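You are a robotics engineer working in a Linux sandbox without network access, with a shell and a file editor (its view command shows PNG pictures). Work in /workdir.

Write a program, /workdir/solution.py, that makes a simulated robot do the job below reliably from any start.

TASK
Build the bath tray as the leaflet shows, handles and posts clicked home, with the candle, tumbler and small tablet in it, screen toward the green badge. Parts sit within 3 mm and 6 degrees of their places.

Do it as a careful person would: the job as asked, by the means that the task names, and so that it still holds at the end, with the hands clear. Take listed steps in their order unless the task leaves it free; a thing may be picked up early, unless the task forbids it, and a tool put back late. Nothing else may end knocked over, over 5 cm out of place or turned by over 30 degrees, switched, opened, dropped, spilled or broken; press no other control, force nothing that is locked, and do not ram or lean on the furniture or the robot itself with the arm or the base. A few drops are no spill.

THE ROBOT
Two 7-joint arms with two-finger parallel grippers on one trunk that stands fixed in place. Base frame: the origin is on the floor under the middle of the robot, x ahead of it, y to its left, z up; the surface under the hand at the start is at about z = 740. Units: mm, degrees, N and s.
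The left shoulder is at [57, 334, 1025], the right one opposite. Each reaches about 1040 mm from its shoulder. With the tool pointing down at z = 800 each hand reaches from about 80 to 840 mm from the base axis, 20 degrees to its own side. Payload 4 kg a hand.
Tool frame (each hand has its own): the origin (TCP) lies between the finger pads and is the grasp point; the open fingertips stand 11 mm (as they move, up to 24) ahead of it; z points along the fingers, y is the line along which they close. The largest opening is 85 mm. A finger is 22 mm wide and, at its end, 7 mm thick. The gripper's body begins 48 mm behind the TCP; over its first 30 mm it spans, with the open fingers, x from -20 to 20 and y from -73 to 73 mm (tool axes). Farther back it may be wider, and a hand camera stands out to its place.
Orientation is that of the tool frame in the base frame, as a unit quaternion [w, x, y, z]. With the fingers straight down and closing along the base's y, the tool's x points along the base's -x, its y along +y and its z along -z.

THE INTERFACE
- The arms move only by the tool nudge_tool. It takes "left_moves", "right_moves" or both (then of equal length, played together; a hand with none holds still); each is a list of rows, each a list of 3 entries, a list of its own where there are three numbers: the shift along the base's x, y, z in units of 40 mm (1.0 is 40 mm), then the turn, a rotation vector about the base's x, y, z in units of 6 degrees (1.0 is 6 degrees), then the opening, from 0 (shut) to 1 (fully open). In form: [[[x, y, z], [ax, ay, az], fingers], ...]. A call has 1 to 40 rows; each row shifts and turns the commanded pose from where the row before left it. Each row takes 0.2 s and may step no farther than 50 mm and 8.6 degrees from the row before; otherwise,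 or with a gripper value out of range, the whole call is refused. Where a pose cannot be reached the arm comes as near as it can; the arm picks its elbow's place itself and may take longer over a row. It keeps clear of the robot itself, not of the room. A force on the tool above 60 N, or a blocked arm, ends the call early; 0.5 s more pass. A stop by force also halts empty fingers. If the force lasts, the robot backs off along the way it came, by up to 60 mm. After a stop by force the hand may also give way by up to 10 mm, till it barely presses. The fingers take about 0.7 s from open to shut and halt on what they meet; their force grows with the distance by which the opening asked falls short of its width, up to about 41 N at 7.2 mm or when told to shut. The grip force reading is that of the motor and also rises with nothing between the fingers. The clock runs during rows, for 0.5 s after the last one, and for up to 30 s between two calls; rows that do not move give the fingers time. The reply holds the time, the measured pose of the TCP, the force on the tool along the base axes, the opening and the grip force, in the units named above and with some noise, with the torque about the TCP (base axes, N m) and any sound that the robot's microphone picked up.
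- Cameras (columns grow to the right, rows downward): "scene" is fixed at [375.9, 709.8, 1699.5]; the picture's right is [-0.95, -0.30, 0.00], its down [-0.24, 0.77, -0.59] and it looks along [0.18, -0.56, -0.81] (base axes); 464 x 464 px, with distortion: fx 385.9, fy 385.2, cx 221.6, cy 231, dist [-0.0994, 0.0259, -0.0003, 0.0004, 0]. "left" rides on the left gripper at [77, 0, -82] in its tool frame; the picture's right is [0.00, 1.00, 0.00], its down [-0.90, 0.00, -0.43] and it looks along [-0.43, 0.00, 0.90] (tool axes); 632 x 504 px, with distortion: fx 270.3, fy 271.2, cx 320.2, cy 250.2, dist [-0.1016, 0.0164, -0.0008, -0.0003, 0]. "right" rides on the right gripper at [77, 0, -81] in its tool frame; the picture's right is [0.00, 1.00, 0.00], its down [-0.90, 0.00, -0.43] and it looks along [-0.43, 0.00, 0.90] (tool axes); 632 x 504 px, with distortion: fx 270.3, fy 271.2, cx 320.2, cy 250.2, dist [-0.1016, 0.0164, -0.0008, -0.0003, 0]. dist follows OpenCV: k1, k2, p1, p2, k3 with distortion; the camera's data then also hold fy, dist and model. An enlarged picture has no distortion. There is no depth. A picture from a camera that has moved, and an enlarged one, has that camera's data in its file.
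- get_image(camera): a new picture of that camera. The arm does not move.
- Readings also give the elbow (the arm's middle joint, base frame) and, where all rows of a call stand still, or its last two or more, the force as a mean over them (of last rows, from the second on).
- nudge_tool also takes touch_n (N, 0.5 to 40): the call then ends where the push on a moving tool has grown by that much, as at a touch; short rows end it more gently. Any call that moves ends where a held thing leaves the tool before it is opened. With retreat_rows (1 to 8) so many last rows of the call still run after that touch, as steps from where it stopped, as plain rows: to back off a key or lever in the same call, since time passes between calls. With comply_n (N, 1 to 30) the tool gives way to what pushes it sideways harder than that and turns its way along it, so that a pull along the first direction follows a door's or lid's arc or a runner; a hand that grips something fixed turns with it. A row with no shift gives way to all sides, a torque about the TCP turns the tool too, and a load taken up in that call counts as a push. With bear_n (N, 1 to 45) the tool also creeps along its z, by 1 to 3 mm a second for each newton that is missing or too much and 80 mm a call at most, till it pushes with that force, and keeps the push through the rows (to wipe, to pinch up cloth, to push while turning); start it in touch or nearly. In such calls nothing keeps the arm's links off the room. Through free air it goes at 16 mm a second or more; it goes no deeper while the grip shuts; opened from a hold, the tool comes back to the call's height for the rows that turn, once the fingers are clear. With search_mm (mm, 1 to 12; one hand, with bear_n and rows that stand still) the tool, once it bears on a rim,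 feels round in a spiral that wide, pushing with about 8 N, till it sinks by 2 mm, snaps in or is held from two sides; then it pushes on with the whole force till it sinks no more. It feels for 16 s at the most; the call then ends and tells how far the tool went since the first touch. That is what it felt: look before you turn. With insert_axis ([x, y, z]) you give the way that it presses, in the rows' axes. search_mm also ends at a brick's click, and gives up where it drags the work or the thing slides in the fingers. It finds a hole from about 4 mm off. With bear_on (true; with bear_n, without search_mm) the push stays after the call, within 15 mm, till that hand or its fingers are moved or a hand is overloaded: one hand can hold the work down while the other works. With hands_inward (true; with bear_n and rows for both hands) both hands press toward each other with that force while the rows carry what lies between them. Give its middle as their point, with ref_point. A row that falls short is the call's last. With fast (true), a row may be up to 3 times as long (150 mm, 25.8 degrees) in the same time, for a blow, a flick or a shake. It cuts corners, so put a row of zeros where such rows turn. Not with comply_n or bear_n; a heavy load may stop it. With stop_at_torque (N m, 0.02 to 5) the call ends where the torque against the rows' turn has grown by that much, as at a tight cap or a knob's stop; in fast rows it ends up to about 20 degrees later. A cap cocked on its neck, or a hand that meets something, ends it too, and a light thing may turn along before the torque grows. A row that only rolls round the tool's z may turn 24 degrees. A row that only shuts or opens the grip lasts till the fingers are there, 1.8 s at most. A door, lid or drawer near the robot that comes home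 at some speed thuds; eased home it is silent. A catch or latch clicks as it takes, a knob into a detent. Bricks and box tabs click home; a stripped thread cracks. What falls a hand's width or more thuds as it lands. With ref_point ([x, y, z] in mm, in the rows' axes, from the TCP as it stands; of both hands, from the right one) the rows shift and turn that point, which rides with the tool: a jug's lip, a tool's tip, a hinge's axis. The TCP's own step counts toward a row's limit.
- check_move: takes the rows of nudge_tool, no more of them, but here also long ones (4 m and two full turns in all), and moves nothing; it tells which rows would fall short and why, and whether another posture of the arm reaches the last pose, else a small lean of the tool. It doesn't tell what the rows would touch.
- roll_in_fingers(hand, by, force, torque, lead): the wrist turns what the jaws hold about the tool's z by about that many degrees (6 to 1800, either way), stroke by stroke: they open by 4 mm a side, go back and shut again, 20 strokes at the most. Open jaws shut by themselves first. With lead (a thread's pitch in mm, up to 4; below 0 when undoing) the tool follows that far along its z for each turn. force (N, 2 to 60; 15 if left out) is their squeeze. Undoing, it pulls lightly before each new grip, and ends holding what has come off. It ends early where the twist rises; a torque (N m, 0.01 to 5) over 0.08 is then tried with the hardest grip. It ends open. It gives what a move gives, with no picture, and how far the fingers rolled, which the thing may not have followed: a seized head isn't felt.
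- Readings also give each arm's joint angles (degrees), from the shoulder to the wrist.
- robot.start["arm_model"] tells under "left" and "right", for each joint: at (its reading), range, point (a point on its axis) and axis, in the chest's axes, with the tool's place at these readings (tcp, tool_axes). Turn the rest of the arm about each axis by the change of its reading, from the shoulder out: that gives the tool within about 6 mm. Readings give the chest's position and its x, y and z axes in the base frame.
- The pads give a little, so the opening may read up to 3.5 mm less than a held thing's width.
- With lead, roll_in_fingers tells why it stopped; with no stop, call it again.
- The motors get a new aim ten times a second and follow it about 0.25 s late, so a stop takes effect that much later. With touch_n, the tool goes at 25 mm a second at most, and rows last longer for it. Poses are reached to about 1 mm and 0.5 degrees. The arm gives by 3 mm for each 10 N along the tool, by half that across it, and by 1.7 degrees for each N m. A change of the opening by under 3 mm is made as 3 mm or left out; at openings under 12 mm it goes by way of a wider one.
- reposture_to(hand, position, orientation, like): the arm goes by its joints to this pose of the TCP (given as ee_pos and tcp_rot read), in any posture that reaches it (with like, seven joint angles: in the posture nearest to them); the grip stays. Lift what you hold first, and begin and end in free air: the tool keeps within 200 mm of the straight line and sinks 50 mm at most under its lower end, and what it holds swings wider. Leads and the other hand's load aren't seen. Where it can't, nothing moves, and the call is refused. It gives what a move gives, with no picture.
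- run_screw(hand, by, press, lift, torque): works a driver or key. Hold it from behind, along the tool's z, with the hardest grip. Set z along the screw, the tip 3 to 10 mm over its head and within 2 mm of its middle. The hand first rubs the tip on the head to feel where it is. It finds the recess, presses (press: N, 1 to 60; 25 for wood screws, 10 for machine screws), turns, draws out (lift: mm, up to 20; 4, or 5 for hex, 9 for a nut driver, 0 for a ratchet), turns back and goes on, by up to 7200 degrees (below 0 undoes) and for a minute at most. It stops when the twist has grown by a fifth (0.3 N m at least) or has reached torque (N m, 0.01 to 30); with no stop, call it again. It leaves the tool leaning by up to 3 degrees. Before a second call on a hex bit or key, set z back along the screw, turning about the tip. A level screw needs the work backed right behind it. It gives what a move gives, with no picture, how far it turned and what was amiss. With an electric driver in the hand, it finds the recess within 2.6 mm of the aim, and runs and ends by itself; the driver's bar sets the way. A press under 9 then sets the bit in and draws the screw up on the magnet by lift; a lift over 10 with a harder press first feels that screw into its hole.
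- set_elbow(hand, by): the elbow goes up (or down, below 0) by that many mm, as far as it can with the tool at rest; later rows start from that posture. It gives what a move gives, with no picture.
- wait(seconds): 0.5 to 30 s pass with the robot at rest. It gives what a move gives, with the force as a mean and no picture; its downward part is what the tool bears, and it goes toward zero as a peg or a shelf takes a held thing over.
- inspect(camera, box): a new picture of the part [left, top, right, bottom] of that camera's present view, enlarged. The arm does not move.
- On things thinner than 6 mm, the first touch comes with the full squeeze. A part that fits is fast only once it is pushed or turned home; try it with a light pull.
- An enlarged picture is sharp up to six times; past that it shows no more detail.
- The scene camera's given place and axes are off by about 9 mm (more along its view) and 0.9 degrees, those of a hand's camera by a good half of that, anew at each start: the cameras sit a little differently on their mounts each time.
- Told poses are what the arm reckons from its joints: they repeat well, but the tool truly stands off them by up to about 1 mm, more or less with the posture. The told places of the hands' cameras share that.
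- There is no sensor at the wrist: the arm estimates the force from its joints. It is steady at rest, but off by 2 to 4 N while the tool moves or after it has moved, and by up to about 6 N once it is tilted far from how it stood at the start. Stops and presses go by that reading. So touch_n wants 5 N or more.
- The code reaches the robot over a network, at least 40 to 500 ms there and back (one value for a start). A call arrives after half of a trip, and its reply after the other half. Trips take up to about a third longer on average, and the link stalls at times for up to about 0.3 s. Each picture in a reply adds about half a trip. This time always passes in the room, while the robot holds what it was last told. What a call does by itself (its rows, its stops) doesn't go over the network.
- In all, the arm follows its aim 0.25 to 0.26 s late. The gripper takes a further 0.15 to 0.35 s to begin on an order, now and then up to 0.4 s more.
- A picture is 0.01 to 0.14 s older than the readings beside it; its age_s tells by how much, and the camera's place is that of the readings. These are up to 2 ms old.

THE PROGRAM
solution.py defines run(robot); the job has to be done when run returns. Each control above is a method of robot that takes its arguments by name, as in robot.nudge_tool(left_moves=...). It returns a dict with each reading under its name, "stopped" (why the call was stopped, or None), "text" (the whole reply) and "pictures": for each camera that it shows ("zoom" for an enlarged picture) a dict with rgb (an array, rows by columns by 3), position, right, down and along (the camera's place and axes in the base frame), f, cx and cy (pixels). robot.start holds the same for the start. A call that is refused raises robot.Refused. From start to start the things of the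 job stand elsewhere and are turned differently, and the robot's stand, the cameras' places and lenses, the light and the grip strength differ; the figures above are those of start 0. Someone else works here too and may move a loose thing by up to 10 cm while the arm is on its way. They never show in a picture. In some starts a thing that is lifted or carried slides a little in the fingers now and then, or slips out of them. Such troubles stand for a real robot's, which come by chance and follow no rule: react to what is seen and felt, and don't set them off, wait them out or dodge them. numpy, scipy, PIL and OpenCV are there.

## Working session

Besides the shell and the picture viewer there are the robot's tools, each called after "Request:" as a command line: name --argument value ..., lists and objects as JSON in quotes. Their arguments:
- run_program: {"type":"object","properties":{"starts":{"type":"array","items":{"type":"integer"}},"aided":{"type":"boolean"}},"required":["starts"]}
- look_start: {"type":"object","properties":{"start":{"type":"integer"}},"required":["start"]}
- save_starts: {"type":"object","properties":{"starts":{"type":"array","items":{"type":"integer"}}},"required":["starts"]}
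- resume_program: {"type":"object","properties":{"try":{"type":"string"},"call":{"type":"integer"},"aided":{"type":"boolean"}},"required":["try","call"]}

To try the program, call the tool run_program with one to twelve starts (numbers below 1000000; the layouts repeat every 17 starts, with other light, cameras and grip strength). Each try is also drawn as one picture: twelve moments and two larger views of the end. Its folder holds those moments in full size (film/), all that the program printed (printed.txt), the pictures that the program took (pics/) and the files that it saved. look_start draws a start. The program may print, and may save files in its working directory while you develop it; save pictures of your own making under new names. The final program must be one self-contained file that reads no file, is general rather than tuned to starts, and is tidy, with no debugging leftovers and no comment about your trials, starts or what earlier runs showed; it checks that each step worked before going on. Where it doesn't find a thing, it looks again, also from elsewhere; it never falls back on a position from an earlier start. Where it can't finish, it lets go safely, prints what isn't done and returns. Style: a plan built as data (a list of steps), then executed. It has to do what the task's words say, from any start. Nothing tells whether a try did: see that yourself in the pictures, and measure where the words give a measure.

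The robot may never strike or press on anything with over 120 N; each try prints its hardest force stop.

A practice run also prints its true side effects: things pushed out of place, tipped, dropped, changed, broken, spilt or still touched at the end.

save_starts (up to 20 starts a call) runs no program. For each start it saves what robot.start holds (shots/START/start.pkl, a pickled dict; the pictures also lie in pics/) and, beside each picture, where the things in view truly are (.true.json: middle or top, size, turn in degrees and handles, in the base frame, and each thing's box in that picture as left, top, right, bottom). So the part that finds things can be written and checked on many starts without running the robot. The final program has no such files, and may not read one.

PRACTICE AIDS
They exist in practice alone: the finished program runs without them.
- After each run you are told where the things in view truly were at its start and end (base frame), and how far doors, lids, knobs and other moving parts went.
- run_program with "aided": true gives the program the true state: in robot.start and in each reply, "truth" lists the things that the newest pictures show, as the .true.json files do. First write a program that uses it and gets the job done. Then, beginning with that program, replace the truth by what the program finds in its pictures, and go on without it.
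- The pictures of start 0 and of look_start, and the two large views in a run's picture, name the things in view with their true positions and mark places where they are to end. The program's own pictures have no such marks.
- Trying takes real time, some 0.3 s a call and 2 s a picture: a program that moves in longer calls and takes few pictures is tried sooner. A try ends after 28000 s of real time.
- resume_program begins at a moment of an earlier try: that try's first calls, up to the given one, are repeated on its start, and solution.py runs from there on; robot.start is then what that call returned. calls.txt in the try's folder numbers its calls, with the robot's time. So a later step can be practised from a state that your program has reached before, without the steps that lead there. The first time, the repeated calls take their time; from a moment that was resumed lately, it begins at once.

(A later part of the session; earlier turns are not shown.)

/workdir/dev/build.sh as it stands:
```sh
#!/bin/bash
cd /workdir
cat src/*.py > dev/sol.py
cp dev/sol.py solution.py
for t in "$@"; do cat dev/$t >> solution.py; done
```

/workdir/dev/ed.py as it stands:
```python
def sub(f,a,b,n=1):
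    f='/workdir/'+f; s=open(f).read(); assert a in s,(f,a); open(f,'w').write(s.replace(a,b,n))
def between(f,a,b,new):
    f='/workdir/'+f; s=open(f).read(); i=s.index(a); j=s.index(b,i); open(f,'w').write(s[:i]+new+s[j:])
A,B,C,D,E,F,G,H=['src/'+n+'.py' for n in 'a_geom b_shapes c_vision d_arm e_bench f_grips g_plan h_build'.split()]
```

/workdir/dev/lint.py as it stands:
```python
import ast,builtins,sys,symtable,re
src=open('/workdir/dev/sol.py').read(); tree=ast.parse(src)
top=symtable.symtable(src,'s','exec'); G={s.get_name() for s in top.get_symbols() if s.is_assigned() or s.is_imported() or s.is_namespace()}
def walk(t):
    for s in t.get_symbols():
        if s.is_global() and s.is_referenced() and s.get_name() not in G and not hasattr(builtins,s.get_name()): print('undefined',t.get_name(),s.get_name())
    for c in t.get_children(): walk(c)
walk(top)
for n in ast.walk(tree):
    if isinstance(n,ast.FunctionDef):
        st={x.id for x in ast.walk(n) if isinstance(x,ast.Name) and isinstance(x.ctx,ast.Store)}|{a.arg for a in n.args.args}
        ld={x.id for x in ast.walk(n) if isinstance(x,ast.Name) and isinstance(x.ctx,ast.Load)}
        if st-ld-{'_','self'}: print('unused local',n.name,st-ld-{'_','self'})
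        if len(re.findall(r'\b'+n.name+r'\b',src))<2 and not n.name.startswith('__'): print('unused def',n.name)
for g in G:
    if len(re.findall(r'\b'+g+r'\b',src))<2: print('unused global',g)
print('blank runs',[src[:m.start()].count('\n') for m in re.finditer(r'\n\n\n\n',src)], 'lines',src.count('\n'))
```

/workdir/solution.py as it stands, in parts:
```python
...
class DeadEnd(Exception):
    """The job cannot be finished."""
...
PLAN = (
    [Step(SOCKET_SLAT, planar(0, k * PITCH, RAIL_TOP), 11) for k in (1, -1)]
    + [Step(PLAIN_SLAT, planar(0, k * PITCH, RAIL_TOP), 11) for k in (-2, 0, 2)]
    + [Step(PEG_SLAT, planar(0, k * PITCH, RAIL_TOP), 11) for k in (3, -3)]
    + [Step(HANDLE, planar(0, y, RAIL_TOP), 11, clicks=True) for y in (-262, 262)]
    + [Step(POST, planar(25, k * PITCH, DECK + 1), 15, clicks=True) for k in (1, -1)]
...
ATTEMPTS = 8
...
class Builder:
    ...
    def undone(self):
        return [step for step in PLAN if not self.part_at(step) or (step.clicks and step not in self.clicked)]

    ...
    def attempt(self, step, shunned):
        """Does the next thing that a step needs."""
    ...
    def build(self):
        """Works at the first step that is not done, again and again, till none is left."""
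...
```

Request:
run_program --starts '[320,321,322,323,324,325]'

```text
start 320: the program ran to its end; ended at 782 s after 540 calls; force stops 0; side effects: none; picture: runs/028_start320/film.png
truly, at the start (base frame, mm): bath tray frame middle [508.0, 41.0, 759.0], turned -90.0 degrees; peg slat middle [434.0, 503.0, 751.0], turned -13.0 degrees; plain slat middle [399.0, -370.0, 747.0], turned -19.0 degrees; socket slat middle [546.0, 481.0, 755.0], turned 2.0 degrees; plain slat middle [335.0, 458.0, 747.0], turned -6.0 degrees; socket slat middle [498.0, -378.0, 755.0], turned -5.0 degrees; plain slat middle [665.0, 491.0, 747.0], turned 174.0 degrees; peg slat middle [304.0, -176.0, 751.0], turned -176.0 degrees; back bar middle [786.0, -332.0, 747.0], turned 130.0 degrees; grooved ledge middle [579.0, -395.0, 750.0], turned -87.0 degrees; votive dish middle [340.0, 125.0, 753.0], turned 157.0 degrees; tumbler holder middle [335.0, 6.0, 754.0], turned -102.0 degrees; votive candle middle [655.0, 254.0, 763.0], turned -52.0 degrees; tumbler middle [748.0, 249.0, 784.0], turned 88.0 degrees; small tablet middle [664.0, -122.0, 814.0], turned -105.0 degrees; tray handle middle [349.0, 263.0, 751.0], turned -49.0 degrees
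truly, at the end (base frame, mm): bath tray frame middle [508.0, 41.0, 759.0], turned -90.0 degrees; peg slat middle [508.0, 239.0, 779.0], turned -90.0 degrees; plain slat middle [509.0, -91.0, 775.0], turned -90.0 degrees; socket slat middle [508.0, 107.0, 783.0], turned -90.0 degrees; plain slat middle [509.0, 41.0, 775.0], turned -90.0 degrees; socket slat middle [509.0, -25.0, 783.0], turned -90.0 degrees; plain slat middle [508.0, 173.0, 775.0], turned 90.0 degrees; peg slat middle [509.0, -156.0, 779.0], turned -90.0 degrees; back bar middle [534.0, 42.0, 874.0], turned -90.0 degrees; grooved ledge middle [484.0, 42.0, 792.0], turned 90.0 degrees; votive dish middle [508.0, 239.0, 794.0], turned 172.0 degrees; tumbler holder middle [509.0, -156.0, 795.0], turned -102.0 degrees; votive candle middle [509.0, 239.0, 818.0], turned -52.0 degrees; tumbler middle [509.0, -157.0, 839.0], turned 43.0 degrees; small tablet middle [510.0, 41.0, 857.0], turned -90.0 degrees; tray handle middle [509.0, -221.0, 785.0], turned 90.0 degrees
The bath tray is built.

start 321: the program ran to its end; ended at 1002 s after 586 calls; force stops 0; side effects: none; picture: runs/028_start321/film.png
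truly, at the start (base frame, mm): bath tray frame middle [554.0, 88.0, 759.0], turned -89.0 degrees; peg slat middle [474.0, 506.0, 751.0], turned 2.0 degrees; plain slat middle [479.0, -332.0, 747.0], turned 2.0 degrees; socket slat middle [566.0, 616.0, 755.0], turned -168.0 degrees; plain slat middle [395.0, 590.0, 747.0], turned 9.0 degrees; socket slat middle [545.0, -331.0, 755.0], turned 2.0 degrees; plain slat middle [674.0, 513.0, 747.0], turned 8.0 degrees; peg slat middle [376.0, -285.0, 751.0], turned -9.0 degrees; back bar middle [750.0, -307.0, 747.0], turned 159.0 degrees; grooved ledge middle [602.0, -296.0, 750.0], turned -92.0 degrees; votive dish middle [380.0, 189.0, 753.0], turned -169.0 degrees; tumbler holder middle [366.0, 48.0, 754.0], turned 4.0 degrees; votive candle middle [535.0, 462.0, 763.0], turned -174.0 degrees; tumbler middle [729.0, 252.0, 784.0], turned -81.0 degrees; small tablet middle [729.0, -59.0, 814.0], turned -98.0 degrees; tray handle middle [384.0, 295.0, 751.0], turned 154.0 degrees
truly, at the end (base frame, mm): bath tray frame middle [554.0, 88.0, 759.0], turned -89.0 degrees; peg slat middle [549.0, 287.0, 779.0], turned -89.0 degrees; plain slat middle [558.0, -43.0, 775.0], turned 91.0 degrees; socket slat middle [553.0, 154.0, 783.0], turned -88.0 degrees; plain slat middle [551.0, 220.0, 775.0], turned -89.0 degrees; socket slat middle [557.0, 22.0, 783.0], turned -88.0 degrees; plain slat middle [555.0, 88.0, 775.0], turned -89.0 degrees; peg slat middle [559.0, -109.0, 779.0], turned -89.0 degrees; back bar middle [581.0, 89.0, 874.0], turned -89.0 degrees; grooved ledge middle [530.0, 87.0, 792.0], turned -88.0 degrees; votive dish middle [549.0, 287.0, 794.0], turned -137.0 degrees; tumbler holder middle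 [560.0, -109.0, 795.0], turned -10.0 degrees; votive candle middle [548.0, 287.0, 818.0], turned 158.0 degrees; tumbler middle [559.0, -109.0, 839.0], turned -121.0 degrees; small tablet middle [556.0, 90.0, 857.0], turned -89.0 degrees; tray handle middle [561.0, -174.0, 785.0], turned 91.0 degrees
The bath tray is built.

start 322: the program ran to its end; ended at 814 s after 556 calls; force stops 0; side effects: none; picture: runs/028_start322/film.png
truly, at the start (base frame, mm): bath tray frame middle [501.0, 62.0, 759.0], turned -87.0 degrees; peg slat middle [402.0, 461.0, 751.0], turned 11.0 degrees; plain slat middle [432.0, -367.0, 747.0], turned 0.0 degrees; socket slat middle [493.0, 480.0, 755.0], turned -9.0 degrees; plain slat middle [311.0, 466.0, 747.0], turned -3.0 degrees; socket slat middle [510.0, -365.0, 755.0], turned 9.0 degrees; plain slat middle [629.0, 531.0, 747.0], turned -44.0 degrees; peg slat middle [365.0, -357.0, 751.0], turned 3.0 degrees; back bar middle [746.0, -364.0, 747.0], turned 87.0 degrees; grooved ledge middle [592.0, -338.0, 750.0], turned 89.0 degrees; votive dish middle [350.0, 279.0, 753.0], turned 61.0 degrees; tumbler holder middle [343.0, 35.0, 754.0], turned -113.0 degrees; votive candle middle [644.0, 207.0, 763.0], turned 115.0 degrees; tumbler middle [671.0, 313.0, 784.0], turned 119.0 degrees; small tablet middle [714.0, -133.0, 814.0], turned -73.0 degrees; tray handle middle [336.0, 163.0, 751.0], turned -10.0 degrees
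truly, at the end (base frame, mm): bath tray frame middle [501.0, 62.0, 759.0], turned -87.0 degrees; peg slat middle [490.0, 260.0, 779.0], turned -87.0 degrees; plain slat middle [508.0, -70.0, 775.0], turned 93.0 degrees; socket slat middle [498.0, 128.0, 783.0], turned -87.0 degrees; plain slat middle [501.0, 62.0, 775.0], turned -87.0 degrees; socket slat middle [505.0, -4.0, 783.0], turned -87.0 degrees; plain slat middle [494.0, 193.0, 775.0], turned -87.0 degrees; peg slat middle [512.0, -135.0, 779.0], turned 93.0 degrees; back bar middle [527.0, 64.0, 874.0], turned 93.0 degrees; grooved ledge middle [476.0, 61.0, 792.0], turned 93.0 degrees; votive dish middle [489.0, 260.0, 794.0], turned 3.0 degrees; tumbler holder middle [512.0, -135.0, 795.0], turned -155.0 degrees; votive candle middle [489.0, 260.0, 818.0], turned 116.0 degrees; tumbler middle [512.0, -135.0, 839.0], turned 77.0 degrees; small tablet middle [502.0, 63.0, 857.0], turned -87.0 degrees; tray handle middle [515.0, -200.0, 785.0], turned 93.0 degrees
The bath tray is built.

start 323: the program ran to its end; ended at 934 s after 560 calls; force stops 0; side effects: none; picture: runs/028_start323/film.png
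truly, at the start (base frame, mm): bath tray frame middle [535.0, 12.0, 759.0], turned -91.0 degrees; peg slat middle [482.0, 459.0, 751.0], turned 179.0 degrees; plain slat middle [482.0, -386.0, 747.0], turned -1.0 degrees; socket slat middle [569.0, 496.0, 755.0], turned -163.0 degrees; plain slat middle [374.0, 366.0, 747.0], turned -166.0 degrees; socket slat middle [545.0, -399.0, 755.0], turned 0.0 degrees; plain slat middle [754.0, 316.0, 747.0], turned 40.0 degrees; peg slat middle [389.0, -444.0, 751.0], turned -17.0 degrees; back bar middle [702.0, -391.0, 747.0], turned 110.0 degrees; grooved ledge middle [602.0, -407.0, 750.0], turned -86.0 degrees; votive dish middle [382.0, 61.0, 753.0], turned -21.0 degrees; tumbler holder middle [380.0, -57.0, 754.0], turned -132.0 degrees; votive candle middle [694.0, 487.0, 763.0], turned -7.0 degrees; tumbler middle [781.0, 167.0, 784.0], turned 50.0 degrees; small tablet middle [728.0, -178.0, 814.0], turned -76.0 degrees; tray handle middle [361.0, 189.0, 751.0], turned -137.0 degrees
truly, at the end (base frame, mm): bath tray frame middle [535.0, 12.0, 759.0], turned -91.0 degrees; peg slat middle [538.0, 210.0, 779.0], turned 89.0 degrees; plain slat middle [533.0, -119.0, 775.0], turned 89.0 degrees; socket slat middle [536.0, 78.0, 783.0], turned -91.0 degrees; plain slat middle [537.0, 144.0, 775.0], turned -91.0 degrees; socket slat middle [534.0, -53.0, 783.0], turned -91.0 degrees; plain slat middle [536.0, 12.0, 775.0], turned 89.0 degrees; peg slat middle [532.0, -185.0, 779.0], turned 89.0 degrees; back bar middle [561.0, 12.0, 874.0], turned -91.0 degrees; grooved ledge middle [510.0, 13.0, 792.0], turned 90.0 degrees; votive dish middle [538.0, 210.0, 794.0], turned 8.0 degrees; tumbler holder middle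 [532.0, -185.0, 795.0], turned -163.0 degrees; votive candle middle [539.0, 210.0, 818.0], turned -38.0 degrees; tumbler middle [532.0, -184.0, 839.0], turned 20.0 degrees; small tablet middle [536.0, 13.0, 857.0], turned -91.0 degrees; tray handle middle [532.0, -250.0, 785.0], turned 89.0 degrees
The bath tray is built.

start 324: the program ran to its end; ended at 1002 s after 588 calls; force stops 0; side effects: none; picture: runs/028_start324/film.png
truly, at the start (base frame, mm): bath tray frame middle [530.0, -60.0, 759.0], turned -91.0 degrees; peg slat middle [507.0, 322.0, 751.0], turned 111.0 degrees; plain slat middle [469.0, -474.0, 747.0], turned -2.0 degrees; socket slat middle [673.0, 466.0, 755.0], turned 105.0 degrees; plain slat middle [363.0, 313.0, 747.0], turned -179.0 degrees; socket slat middle [584.0, -451.0, 755.0], turned -12.0 degrees; plain slat middle [718.0, 327.0, 747.0], turned 100.0 degrees; peg slat middle [367.0, -447.0, 751.0], turned 3.0 degrees; back bar middle [835.0, -335.0, 747.0], turned 83.0 degrees; grooved ledge middle [734.0, -544.0, 750.0], turned 91.0 degrees; votive dish middle [374.0, -12.0, 753.0], turned -93.0 degrees; tumbler holder middle [367.0, -106.0, 754.0], turned 119.0 degrees; votive candle middle [710.0, 244.0, 763.0], turned -50.0 degrees; tumbler middle [784.0, 82.0, 784.0], turned -8.0 degrees; small tablet middle [685.0, -227.0, 814.0], turned -106.0 degrees; tray handle middle [382.0, 113.0, 751.0], turned 148.0 degrees
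truly, at the end (base frame, mm): bath tray frame middle [530.0, -61.0, 759.0], turned -91.0 degrees; peg slat middle [533.0, 137.0, 779.0], turned 89.0 degrees; plain slat middle [529.0, -193.0, 775.0], turned 89.0 degrees; socket slat middle [531.0, 5.0, 783.0], turned -91.0 degrees; plain slat middle [531.0, -61.0, 775.0], turned -91.0 degrees; socket slat middle [530.0, -127.0, 783.0], turned -91.0 degrees; plain slat middle [532.0, 71.0, 775.0], turned 89.0 degrees; peg slat middle [529.0, -259.0, 779.0], turned 89.0 degrees; back bar middle [557.0, -61.0, 874.0], turned 89.0 degrees; grooved ledge middle [506.0, -60.0, 792.0], turned -91.0 degrees; votive dish middle [533.0, 136.0, 794.0], turned -63.0 degrees; tumbler holder middle [529.0, -259.0, 795.0], turned 102.0 degrees; votive candle middle [534.0, 136.0, 818.0], turned -51.0 degrees; tumbler middle [528.0, -260.0, 839.0], turned -39.0 degrees; small tablet middle [531.0, -62.0, 857.0], turned -91.0 degrees; tray handle middle [527.0, -323.0, 785.0], turned 90.0 degrees
The bath tray is built.

start 325: the program ran to its end; ended at 922 s after 618 calls; force stops 0; side effects: none; picture: runs/028_start325/film.png
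truly, at the start (base frame, mm): bath tray frame middle [564.0, 27.0, 759.0], turned -90.0 degrees; peg slat middle [466.0, 486.0, 751.0], turned -5.0 degrees; plain slat middle [466.0, -369.0, 747.0], turned 2.0 degrees; socket slat middle [561.0, 476.0, 755.0], turned 1.0 degrees; plain slat middle [387.0, 408.0, 747.0], turned -8.0 degrees; socket slat middle [543.0, -356.0, 755.0], turned 1.0 degrees; plain slat middle [630.0, 453.0, 747.0], turned -4.0 degrees; peg slat middle [371.0, -351.0, 751.0], turned 9.0 degrees; back bar middle [865.0, -307.0, 747.0], turned -165.0 degrees; grooved ledge middle [633.0, -361.0, 750.0], turned -89.0 degrees; votive dish middle [407.0, 95.0, 753.0], turned 66.0 degrees; tumbler holder middle [410.0, -38.0, 754.0], turned 173.0 degrees; votive candle middle [759.0, 186.0, 763.0], turned 101.0 degrees; tumbler middle [790.0, 419.0, 784.0], turned 179.0 degrees; small tablet middle [743.0, -110.0, 814.0], turned -99.0 degrees; tray handle middle [396.0, 238.0, 751.0], turned -146.0 degrees
truly, at the end (base frame, mm): bath tray frame middle [564.0, 27.0, 759.0], turned -90.0 degrees; peg slat middle [564.0, 225.0, 779.0], turned -90.0 degrees; plain slat middle [564.0, -104.0, 775.0], turned 90.0 degrees; socket slat middle [565.0, 93.0, 783.0], turned -90.0 degrees; plain slat middle [565.0, 27.0, 775.0], turned -90.0 degrees; socket slat middle [564.0, -39.0, 783.0], turned -90.0 degrees; plain slat middle [564.0, 159.0, 775.0], turned -90.0 degrees; peg slat middle [564.0, -170.0, 779.0], turned 90.0 degrees; back bar middle [590.0, 28.0, 874.0], turned -90.0 degrees; grooved ledge middle [539.0, 27.0, 792.0], turned 90.0 degrees; votive dish middle [563.0, 226.0, 794.0], turned 81.0 degrees; tumbler holder middle [564.0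, -170.0, 795.0], turned 148.0 degrees; votive candle middle [562.0, 226.0, 818.0], turned 102.0 degrees; tumbler middle [564.0, -169.0, 839.0], turned 134.0 degrees; small tablet middle [565.0, 28.0, 857.0], turned -90.0 degrees; tray handle middle [564.0, -235.0, 785.0], turned 90.0 degrees
The bath tray is built.
```

```bash
cd /workdir && cp solution.py dev/good_028.py; ls runs/028_start320 runs/028_start320/film; head -5 runs/028_start320/calls.txt | cut -c1-250; for s in 320 321 322 323 324 325; do echo $s $(grep -c -i "snap" runs/028_start$s/calls.txt) $(grep -c -i "thud\|left the\|slip" runs/028_start$s/calls.txt); done
```

```text
runs/028_start320:
calls.txt
film
film.png
pics
printed.txt
solution.py

runs/028_start320/film:
00_0s.png
01_39s.png
02_69s.png
03_125s.png
04_162s.png
05_204s.png
06_279s.png
07_344s.png
08_427s.png
09_530s.png
10_656s.png
11_782s.png
1 12.4 s reposture_to
2 23.7 s reposture_to
3 24.7 s nudge_tool
4 24.8 s get_image
5 28.4 s nudge_tool
320 0 0
321 0 0
322 0 0
323 0 0
324 0 0
325 0 0
```

View /workdir/runs/028_start321/film.png

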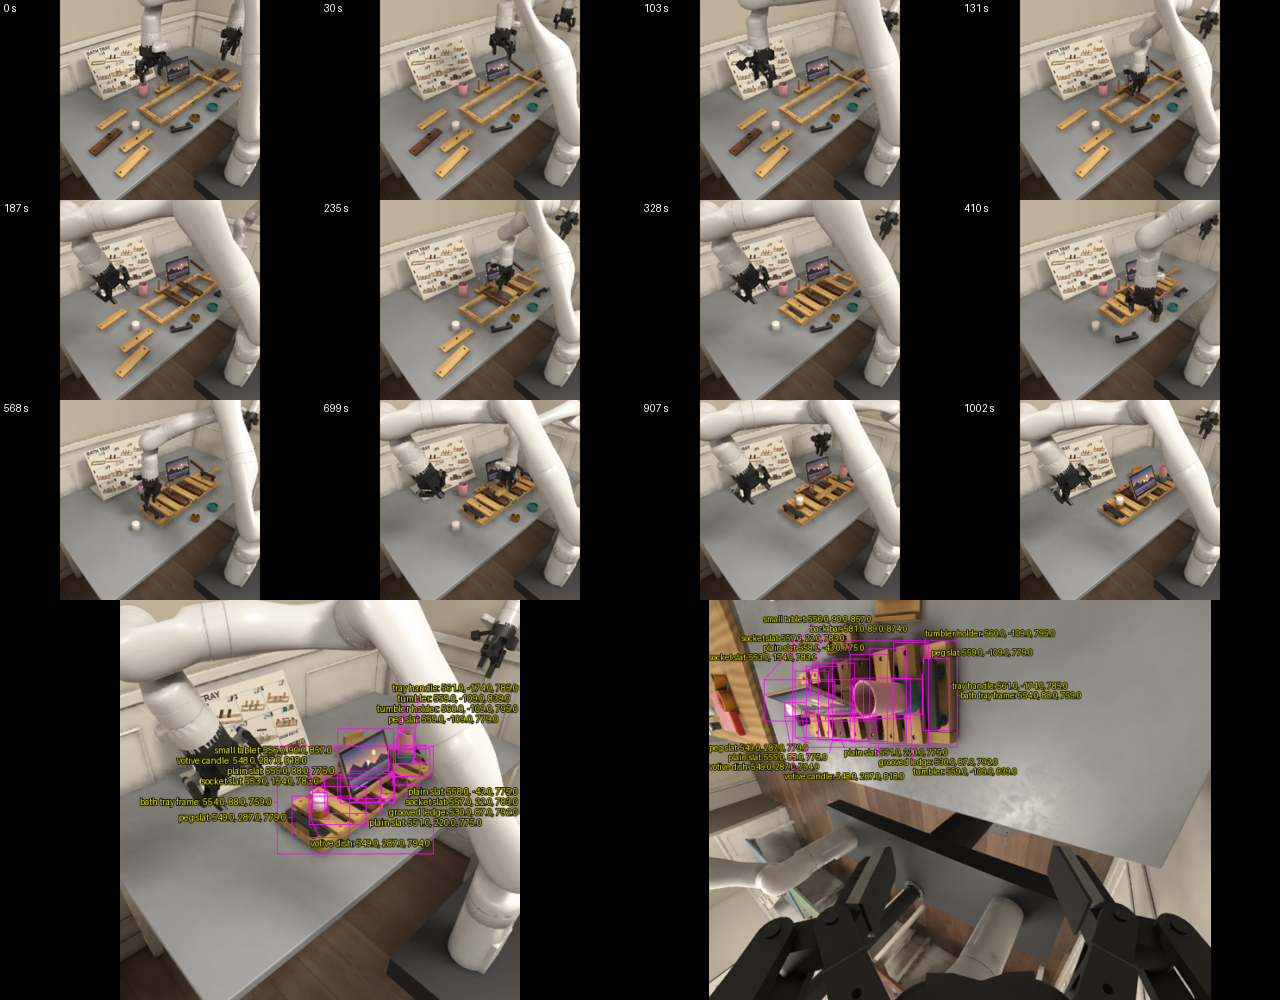

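```bash
cd /workdir/dev && cat > e16.py <<'EOF'
from ed import *
between(H,'    def build(self):','    def stand_clear','''    def build(self):
        """Works at the first step that is not done, again and again, till none is left."""
        attempts, shunned = dict.fromkeys(PLAN, 0), {step: [] for step in PLAN}
        while self.undone():
            step = self.undone()[0]
            attempts[step] += 1
            if attempts[step] > ATTEMPTS:
                raise DeadEnd(f"{step}: {ATTEMPTS} attempts did not get it done")
            try:
                self.attempt(step, shunned[step])
            except self.troubles as trouble:
                print(f"Setback with the {step}: {trouble}.")

''')
EOF
python e16.py && cd .. && dev/build.sh && python dev/lint.py; awk 'length>120' solution.py; diff dev/good_028.py solution.py; grep -n "open(\|pickle\|import os\|truth" solution.py; grep -n "#" solution.py | grep -v "# -----" | cut -c1-170
```

```text
unused local glide {'x', 'y'}
unused def run
unused global run
blank runs [] lines 2135
2106c2106
<         attempts, shunned, why = dict.fromkeys(PLAN, 0), {step: [] for step in PLAN}, ""
---
>         attempts, shunned = dict.fromkeys(PLAN, 0), {step: [] for step in PLAN}
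2111c2111
<                 raise DeadEnd(f"{step}: {why}")
---
>                 raise DeadEnd(f"{step}: {ATTEMPTS} attempts did not get it done")
2115c2115
<                 why = trouble
---
>                 print(f"Setback with the {step}: {trouble}.")
256:PITCH = 66.0        # from slat to slat
259:BEZEL = 8.0         # around the tablet's screen
326:    carrier: object = None    # the thing that it sits on or in
455:            if name == "wood":      # overexposed, it turns yellow
477:    out: np.ndarray        # the direction of that line
478:    pixel: np.ndarray      # the size of a pixel there
479:    step: np.ndarray       # the spacing of the samples on the line
480:    profile: np.ndarray    # how clear an edge each sample is
481:    off: np.ndarray        # how far off the likeliest edge lies
482:    clear: np.ndarray      # and how clear that one is
563:FLAT = (20, 20, 0.01, 0.01, 0.01, 10)     # how far a fit may shift and turn a thing that lies on a level top
570:    support: float = 0.0      # the share of the edges in view that were found in their place
571:    count: int = 0            # edge points in view
572:    weakest: float = 0.0      # that share among the edges that fix it in its worst direction
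697:        if shape.colour == "black":      # close to other things, dark is more often their shadow
746:WRIST_BACK = 310.0     # from the TCP to the wrist's centre
747:LANE = (-300, 640)     # how far an arm goes from the middle of the work toward its own side
764:        self.midline = 0.0      # the y of the middle of the work
857:        self.snaps = 0                    # how often something was heard to click home
861:        self.load = self.hold = None      # the thing in the fingers, and its pose in the tool frame
862:        self.origin = None                # that thing as it was when this hand picked it up
895:            if stop:      # the commanded pose is then the measured one, or the nearest on the path
951:WORKTOP = ((-290, 460), (-680, 680))      # from the frame's middle
993:        self.outline = cv2.convexHull(frame.points[:, :2].astype(np.float32))     # the table reaches at least this far
1056:                    if shape.colour == "black" and 0.25 < result.support < 0.6:      # it may have settled on the shadow
1089:        count = 10 if shape.colour == "steel" else 3      # each gap between two slats may pass for a steel rod
1168:    across: np.ndarray = None      # the line along which the fingers close; any line across z if None
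1169:    bites: tuple = (5, 3, 1, -1)   # how far the fingertips may pass the point
1171:    tips: tuple = (0,)             # by how much the grip may tip the thing about its x
1206:GAPS = (10, 6.5, 4, 2.5)     # between an open finger and the thing
1207:LONGEST_FALL = 4.0           # where the fingers reach below a thing that is set down
1208:MEETING = np.array([520, 0, TABLE + 10])     # about where one hand passes a thing to the other
1209:STANDOFF = 100.0             # from how far the second hand then comes in straight
1278:    tip: np.ndarray      # how the grip tips the thing, in its own frame
1279:    grip: np.ndarray     # the tool in the frame of the gripped thing
1510:    sink: float              # how far it goes down over its pegs or into its seat
1512:    lean: float = 0.0        # how far it leans back at the end
1513:    play: float = 2.5        # how far it may be seen to sit off its place
1554:IN_FINGERS = (2.5, 1, 7, 1.5, 4, 1.5)     # how far a held thing may slide and turn: y from pad to pad, z downward
1566:        self.lost = []         # things that are no longer where they were last seen
1567:        self.clicked = []      # steps whose part was heard to click home
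1583:    # moving
1646:    # finding things
1818:        freedom = (0.2,) + IN_FINGERS[1:] if thing.shape is TABLET else IN_FINGERS     # both cameras see it end on
1824:    # handling
1831:        def side(part):      # one that has to be turned up changes hands
1997:            if retry and not seated():      # feel round for the seat under a light push
2008:            self.go(arm, [shifted(arm.aim, -2.5 * thing.pose[:3, 1])])      # to the front of the groove
2017:        shifts = (0, -BEZEL, BEZEL) if thing.shape is TABLET else (0,)      # a screen's edge may pass for the outline
2053:    # following the plan
2131:    except Exception as trouble:      # whatever it is, the hands have to let go safely
```

Request:
run_program --starts '[326,327,328,329,330,331]'

```text
start 326: the program ran to its end; ended at 1062 s after 561 calls; force stops 0; side effects: none; picture: runs/029_start326/film.png
truly, at the start (base frame, mm): bath tray frame middle [545.0, 100.0, 759.0], turned -90.0 degrees; peg slat middle [465.0, 548.0, 751.0], turned -1.0 degrees; plain slat middle [470.0, -320.0, 747.0], turned 7.0 degrees; socket slat middle [593.0, 535.0, 755.0], turned -1.0 degrees; plain slat middle [385.0, 480.0, 747.0], turned 5.0 degrees; socket slat middle [553.0, -291.0, 755.0], turned -6.0 degrees; plain slat middle [690.0, 297.0, 747.0], turned 0.0 degrees; peg slat middle [374.0, -347.0, 751.0], turned 6.0 degrees; back bar middle [788.0, -322.0, 747.0], turned 102.0 degrees; grooved ledge middle [646.0, -338.0, 750.0], turned -93.0 degrees; votive dish middle [413.0, 201.0, 753.0], turned 0.0 degrees; tumbler holder middle [402.0, 127.0, 754.0], turned 0.0 degrees; votive candle middle [714.0, 549.0, 763.0], turned 65.0 degrees; tumbler middle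 [724.0, 452.0, 784.0], turned 16.0 degrees; small tablet middle [733.0, -115.0, 814.0], turned -110.0 degrees; tray handle middle [369.0, 325.0, 751.0], turned 123.0 degrees
truly, at the end (base frame, mm): bath tray frame middle [545.0, 100.0, 759.0], turned -90.0 degrees; peg slat middle [546.0, 298.0, 779.0], turned -90.0 degrees; plain slat middle [545.0, -32.0, 775.0], turned 90.0 degrees; socket slat middle [545.0, 166.0, 783.0], turned -90.0 degrees; plain slat middle [546.0, 232.0, 775.0], turned -90.0 degrees; socket slat middle [545.0, 34.0, 783.0], turned -90.0 degrees; plain slat middle [546.0, 100.0, 775.0], turned 90.0 degrees; peg slat middle [545.0, -98.0, 779.0], turned 90.0 degrees; back bar middle [571.0, 99.0, 874.0], turned -90.0 degrees; grooved ledge middle [520.0, 100.0, 792.0], turned -90.0 degrees; votive dish middle [546.0, 298.0, 794.0], turned 30.0 degrees; tumbler holder middle [545.0, -98.0, 795.0], turned -30.0 degrees; votive candle middle [546.0, 298.0, 818.0], turned 50.0 degrees; tumbler middle [545.0, -97.0, 839.0], turned -45.0 degrees; small tablet middle [546.0, 101.0, 857.0], turned -90.0 degrees; tray handle middle [545.0, -162.0, 785.0], turned 90.0 degrees
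The bath tray is built.

start 327: the program ran to its end; ended at 840 s after 562 calls; force stops 0; side effects: none; picture: runs/029_start327/film.png
truly, at the start (base frame, mm): bath tray frame middle [500.0, 14.0, 759.0], turned -93.0 degrees; peg slat middle [424.0, 418.0, 751.0], turned 6.0 degrees; plain slat middle [411.0, -416.0, 747.0], turned -6.0 degrees; socket slat middle [531.0, 434.0, 755.0], turned 4.0 degrees; plain slat middle [342.0, 451.0, 747.0], turned -7.0 degrees; socket slat middle [511.0, -405.0, 755.0], turned -13.0 degrees; plain slat middle [645.0, 465.0, 747.0], turned 6.0 degrees; peg slat middle [325.0, -367.0, 751.0], turned 175.0 degrees; back bar middle [718.0, -495.0, 747.0], turned -70.0 degrees; grooved ledge middle [817.0, -318.0, 750.0], turned -83.0 degrees; votive dish middle [351.0, 83.0, 753.0], turned 123.0 degrees; tumbler holder middle [319.0, -55.0, 754.0], turned 155.0 degrees; votive candle middle [700.0, 329.0, 763.0], turned -153.0 degrees; tumbler middle [685.0, 194.0, 784.0], turned -131.0 degrees; small tablet middle [698.0, -181.0, 814.0], turned -95.0 degrees; tray handle middle [339.0, 193.0, 751.0], turned -4.0 degrees
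truly, at the end (base frame, mm): bath tray frame middle [500.0, 13.0, 759.0], turned -93.0 degrees; peg slat middle [510.0, 211.0, 779.0], turned -93.0 degrees; plain slat middle [495.0, -118.0, 775.0], turned 87.0 degrees; socket slat middle [504.0, 79.0, 783.0], turned -93.0 degrees; plain slat middle [501.0, 13.0, 775.0], turned -93.0 degrees; socket slat middle [497.0, -52.0, 783.0], turned -93.0 degrees; plain slat middle [507.0, 145.0, 775.0], turned -93.0 degrees; peg slat middle [491.0, -184.0, 779.0], turned -93.0 degrees; back bar middle [526.0, 12.0, 874.0], turned 87.0 degrees; grooved ledge middle [475.0, 15.0, 792.0], turned 87.0 degrees; votive dish middle [510.0, 211.0, 794.0], turned 151.0 degrees; tumbler holder middle [491.0, -184.0, 795.0], turned 167.0 degrees; votive candle middle [511.0, 210.0, 818.0], turned -171.0 degrees; tumbler middle [490.0, -185.0, 839.0], turned -164.0 degrees; small tablet middle [502.0, 15.0, 857.0], turned -93.0 degrees; tray handle middle [488.0, -248.0, 785.0], turned 87.0 degrees
The bath tray is built.

start 328: the program ran to its end; ended at 1047 s after 583 calls; force stops 0; side effects: none; picture: runs/029_start328/film.png
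truly, at the start (base frame, mm): bath tray frame middle [536.0, 160.0, 759.0], turned -92.0 degrees; peg slat middle [467.0, 553.0, 751.0], turned -2.0 degrees; plain slat middle [477.0, -258.0, 747.0], turned 0.0 degrees; socket slat middle [559.0, 607.0, 755.0], turned -20.0 degrees; plain slat middle [395.0, 572.0, 747.0], turned 4.0 degrees; socket slat middle [879.0, -213.0, 755.0], turned 158.0 degrees; plain slat middle [711.0, 552.0, 747.0], turned -19.0 degrees; peg slat middle [367.0, -347.0, 751.0], turned -10.0 degrees; back bar middle [754.0, -248.0, 747.0], turned -118.0 degrees; grooved ledge middle [625.0, -346.0, 750.0], turned -84.0 degrees; votive dish middle [358.0, 271.0, 753.0], turned -4.0 degrees; tumbler holder middle [377.0, 90.0, 754.0], turned -115.0 degrees; votive candle middle [731.0, 348.0, 763.0], turned 98.0 degrees; tumbler middle [687.0, 99.0, 784.0], turned 158.0 degrees; small tablet middle [776.0, 21.0, 814.0], turned -84.0 degrees; tray handle middle [330.0, 515.0, 751.0], turned 4.0 degrees
truly, at the end (base frame, mm): bath tray frame middle [536.0, 160.0, 759.0], turned -92.0 degrees; peg slat middle [543.0, 358.0, 779.0], turned -92.0 degrees; plain slat middle [531.0, 29.0, 775.0], turned -92.0 degrees; socket slat middle [539.0, 227.0, 783.0], turned -92.0 degrees; plain slat middle [541.0, 292.0, 775.0], turned -92.0 degrees; socket slat middle [534.0, 94.0, 783.0], turned -92.0 degrees; plain slat middle [536.0, 161.0, 775.0], turned -92.0 degrees; peg slat middle [529.0, -37.0, 779.0], turned -92.0 degrees; back bar middle [562.0, 160.0, 874.0], turned -92.0 degrees; grooved ledge middle [511.0, 162.0, 792.0], turned 88.0 degrees; votive dish middle [544.0, 358.0, 794.0], turned 8.0 degrees; tumbler holder middle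 [530.0, -37.0, 795.0], turned -145.0 degrees; votive candle middle [544.0, 358.0, 818.0], turned 96.0 degrees; tumbler middle [529.0, -37.0, 839.0], turned 141.0 degrees; small tablet middle [537.0, 160.0, 857.0], turned -92.0 degrees; tray handle middle [526.0, -102.0, 785.0], turned 88.0 degrees
Setback with the peg slat (right): it slipped out of the fingers.
Setback with the handle (left): things are no longer where they were.
The bath tray is built.

start 329: the program ran to its end; ended at 1052 s after 594 calls; force stops 0; side effects: none; picture: runs/029_start329/film.png
truly, at the start (base frame, mm): bath tray frame middle [555.0, 57.0, 759.0], turned -90.0 degrees; peg slat middle [462.0, 557.0, 751.0], turned 176.0 degrees; plain slat middle [512.0, -368.0, 747.0], turned 148.0 degrees; socket slat middle [561.0, 475.0, 755.0], turned -18.0 degrees; plain slat middle [373.0, 438.0, 747.0], turned 12.0 degrees; socket slat middle [868.0, -249.0, 755.0], turned 24.0 degrees; plain slat middle [711.0, 500.0, 747.0], turned -53.0 degrees; peg slat middle [380.0, -299.0, 751.0], turned 163.0 degrees; back bar middle [720.0, -362.0, 747.0], turned -76.0 degrees; grooved ledge middle [615.0, -365.0, 750.0], turned -91.0 degrees; votive dish middle [379.0, 136.0, 753.0], turned 153.0 degrees; tumbler holder middle [400.0, 22.0, 754.0], turned -63.0 degrees; votive candle middle [770.0, 113.0, 763.0], turned 37.0 degrees; tumbler middle [789.0, 207.0, 784.0], turned -167.0 degrees; small tablet middle [727.0, -121.0, 814.0], turned -105.0 degrees; tray handle middle [380.0, 273.0, 751.0], turned 47.0 degrees
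truly, at the end (base frame, mm): bath tray frame middle [555.0, 57.0, 759.0], turned -90.0 degrees; peg slat middle [555.0, 255.0, 779.0], turned 90.0 degrees; plain slat middle [555.0, -75.0, 775.0], turned 90.0 degrees; socket slat middle [555.0, 123.0, 783.0], turned -90.0 degrees; plain slat middle [555.0, 57.0, 775.0], turned -90.0 degrees; socket slat middle [555.0, -9.0, 783.0], turned -90.0 degrees; plain slat middle [555.0, 189.0, 775.0], turned -90.0 degrees; peg slat middle [555.0, -141.0, 779.0], turned 90.0 degrees; back bar middle [581.0, 57.0, 874.0], turned 90.0 degrees; grooved ledge middle [530.0, 57.0, 792.0], turned 90.0 degrees; votive dish middle [555.0, 254.0, 794.0], turned 168.0 degrees; tumbler holder middle [555.0, -141.0, 795.0], turned -93.0 degrees; votive candle middle [555.0, 255.0, 818.0], turned -39.0 degrees; tumbler middle [555.0, -140.0, 839.0], turned 163.0 degrees; small tablet middle [555.0, 57.0, 856.0], turned -90.0 degrees; tray handle middle [555.0, -205.0, 785.0], turned 90.0 degrees
Setback with the socket slat (right): things are no longer where they were.
Setback with the plain slat (middle): it slipped out of the fingers.
The bath tray is built.

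start 330: the program ran to its end; ended at 811 s after 539 calls; force stops 0; side effects: none; picture: runs/029_start330/film.png
truly, at the start (base frame, mm): bath tray frame middle [506.0, -9.0, 759.0], turned -93.0 degrees; peg slat middle [421.0, 421.0, 751.0], turned 1.0 degrees; plain slat middle [423.0, -395.0, 747.0], turned 7.0 degrees; socket slat middle [520.0, 377.0, 755.0], turned -3.0 degrees; plain slat middle [342.0, 396.0, 747.0], turned 1.0 degrees; socket slat middle [503.0, -404.0, 755.0], turned -4.0 degrees; plain slat middle [674.0, 490.0, 747.0], turned 32.0 degrees; peg slat middle [318.0, -384.0, 751.0], turned -8.0 degrees; back bar middle [637.0, -434.0, 747.0], turned 103.0 degrees; grooved ledge middle [565.0, -405.0, 750.0], turned -90.0 degrees; votive dish middle [327.0, 82.0, 753.0], turned 154.0 degrees; tumbler holder middle [347.0, -26.0, 754.0], turned 46.0 degrees; votive candle middle [710.0, 77.0, 763.0], turned -80.0 degrees; tumbler middle [712.0, 308.0, 784.0], turned 176.0 degrees; small tablet middle [716.0, -119.0, 814.0], turned -84.0 degrees; tray handle middle [339.0, 225.0, 751.0], turned -43.0 degrees
truly, at the end (base frame, mm): bath tray frame middle [507.0, -9.0, 759.0], turned -93.0 degrees; peg slat middle [516.0, 188.0, 779.0], turned -93.0 degrees; plain slat middle [500.0, -141.0, 775.0], turned 87.0 degrees; socket slat middle [510.0, 57.0, 783.0], turned -93.0 degrees; plain slat middle [506.0, -9.0, 775.0], turned -93.0 degrees; socket slat middle [504.0, -75.0, 783.0], turned -93.0 degrees; plain slat middle [513.0, 122.0, 775.0], turned 87.0 degrees; peg slat middle [498.0, -207.0, 779.0], turned 87.0 degrees; back bar middle [533.0, -10.0, 874.0], turned -93.0 degrees; grooved ledge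 middle [483.0, -8.0, 792.0], turned 87.0 degrees; votive dish middle [517.0, 188.0, 794.0], turned -178.0 degrees; tumbler holder middle [498.0, -207.0, 795.0], turned 13.0 degrees; votive candle middle [518.0, 188.0, 818.0], turned -82.0 degrees; tumbler middle [497.0, -207.0, 839.0], turned 129.0 degrees; small tablet middle [508.0, -8.0, 857.0], turned -93.0 degrees; tray handle middle [494.0, -271.0, 785.0], turned 87.0 degrees
The bath tray is built.

start 331: the program ran to its end; ended at 792 s after 476 calls; force stops 0; side effects: none; picture: runs/029_start331/film.png
truly, at the start (base frame, mm): bath tray frame middle [569.0, 36.0, 759.0], turned -89.0 degrees; peg slat middle [480.0, 436.0, 751.0], turned -2.0 degrees; plain slat middle [475.0, -347.0, 747.0], turned -1.0 degrees; socket slat middle [564.0, 436.0, 755.0], turned -1.0 degrees; plain slat middle [391.0, 532.0, 747.0], turned 7.0 degrees; socket slat middle [547.0, -375.0, 755.0], turned 2.0 degrees; plain slat middle [634.0, 481.0, 747.0], turned 177.0 degrees; peg slat middle [373.0, -376.0, 751.0], turned 7.0 degrees; back bar middle [809.0, -274.0, 747.0], turned 4.0 degrees; grooved ledge middle [650.0, -351.0, 750.0], turned -82.0 degrees; votive dish middle [416.0, 155.0, 753.0], turned 30.0 degrees; tumbler holder middle [413.0, 44.0, 754.0], turned -9.0 degrees; votive candle middle [777.0, 350.0, 763.0], turned -65.0 degrees; tumbler middle [733.0, 168.0, 784.0], turned 47.0 degrees; small tablet middle [753.0, -129.0, 814.0], turned -100.0 degrees; tray handle middle [421.0, 271.0, 751.0], turned 8.0 degrees
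truly, at the end (base frame, mm): bath tray frame middle [569.0, 36.0, 759.0], turned -89.0 degrees; peg slat middle [567.0, 234.0, 779.0], turned -90.0 degrees; plain slat middle [571.0, -95.0, 775.0], turned 91.0 degrees; socket slat middle [569.0, 102.0, 783.0], turned -89.0 degrees; plain slat middle [568.0, 168.0, 775.0], turned -89.0 degrees; socket slat middle [570.0, -29.0, 783.0], turned -89.0 degrees; plain slat middle [570.0, 36.0, 775.0], turned 91.0 degrees; peg slat middle [572.0, -161.0, 779.0], turned 91.0 degrees; back bar middle [685.0, -197.0, 750.0], turned -111.0 degrees; grooved ledge middle [545.0, 37.0, 792.0], turned 91.0 degrees; votive dish middle [416.0, 155.0, 753.0], turned 30.0 degrees; tumbler holder middle [413.0, 44.0, 754.0], turned -9.0 degrees; votive candle middle [777.0, 350.0, 763.0], turned -65.0 degrees; tumbler middle [733.0, 168.0, 784.0], turned 47.0 degrees; small tablet middle [753.0, -129.0, 814.0], turned -100.0 degrees; tray handle middle [572.0, -226.0, 785.0], turned 91.0 degrees
Setback with the socket slat (right): things are no longer where they were.
Setback with the peg slat (right): it slipped out of the fingers.
Setback with the peg slat (right): it slipped out of the fingers.
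Setback with the back bar (middle): it slipped out of the fingers.
Setback with the back bar (middle): no grip suits it as it lies.
Setback with the back bar (middle): no grip suits it as it lies.
Setback with the back bar (middle): no grip suits it as it lies.
Setback with the back bar (middle): no grip suits it as it lies.
Setback with the back bar (middle): no grip suits it as it lies.
Setback with the back bar (middle): no grip suits it as it lies.
Setback with the back bar (middle): no grip suits it as it lies.
Stopped: back bar (middle): 8 attempts did not get it done.
Not done: back bar (middle), tumbler holder (right), votive dish (left), candle (left), tumbler (right), tablet (middle).
```

```bash
cd /workdir && cp solution.py dev/good_029.py; ls runs/029_start331/pics | grep png | tail -10; tail -22 runs/029_start331/calls.txt; cat dev/mont.py; cd runs/029_start331/pics && python /workdir/dev/mont.py /workdir/dev/m.png 3 1.0 $(ls *.png | tail -7 | head -6)
```

```text
491_zoom.png
495_right.png
496_zoom.png
498_right.png
506_right.png
508_right.png
510_right.png
512_zoom.png
514_zoom.png
518_zoom.png
455 734.8 s nudge_tool
456 734.9 s get_image
457 735.8 s nudge_tool
458 737.9 s nudge_tool
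459 739.9 s nudge_tool
460 741.1 s nudge_tool
461 743.8 s nudge_tool
462 746.8 s nudge_tool
463 746.9 s get_image
464 750.0 s nudge_tool
465 750.0 s get_image
466 755.5 s nudge_tool
467 755.6 s get_image
468 763.7 s nudge_tool
469 763.8 s inspect
470 767.0 s nudge_tool
471 767.1 s inspect
472 772.6 s nudge_tool
473 773.8 s nudge_tool
474 775.0 s nudge_tool
475 775.0 s inspect
476 791.6 s nudge_tool
import sys, cv2, numpy as np
def mont(files, out, cols=3, scale=1.0):
    ims=[cv2.imread(f) if isinstance(f,str) else f for f in files]
    ims=[cv2.resize(i,None,fx=scale,fy=scale,interpolation=cv2.INTER_CUBIC if scale>1 else cv2.INTER_AREA) for i in ims]
    h=max(i.shape[0] for i in ims); w=max(i.shape[1] for i in ims)
    rows=(len(ims)+cols-1)//cols
    M=np.zeros((rows*h,cols*w,3),np.uint8)
    for k,i in enumerate(ims):
        M[(k//cols)*h:(k//cols)*h+i.shape[0],(k%cols)*w:(k%cols)*w+i.shape[1]]=i
    cv2.imwrite(out,M)
if __name__=='__main__':
    mont(sys.argv[4:],sys.argv[1],int(sys.argv[2]),float(sys.argv[3]))
```

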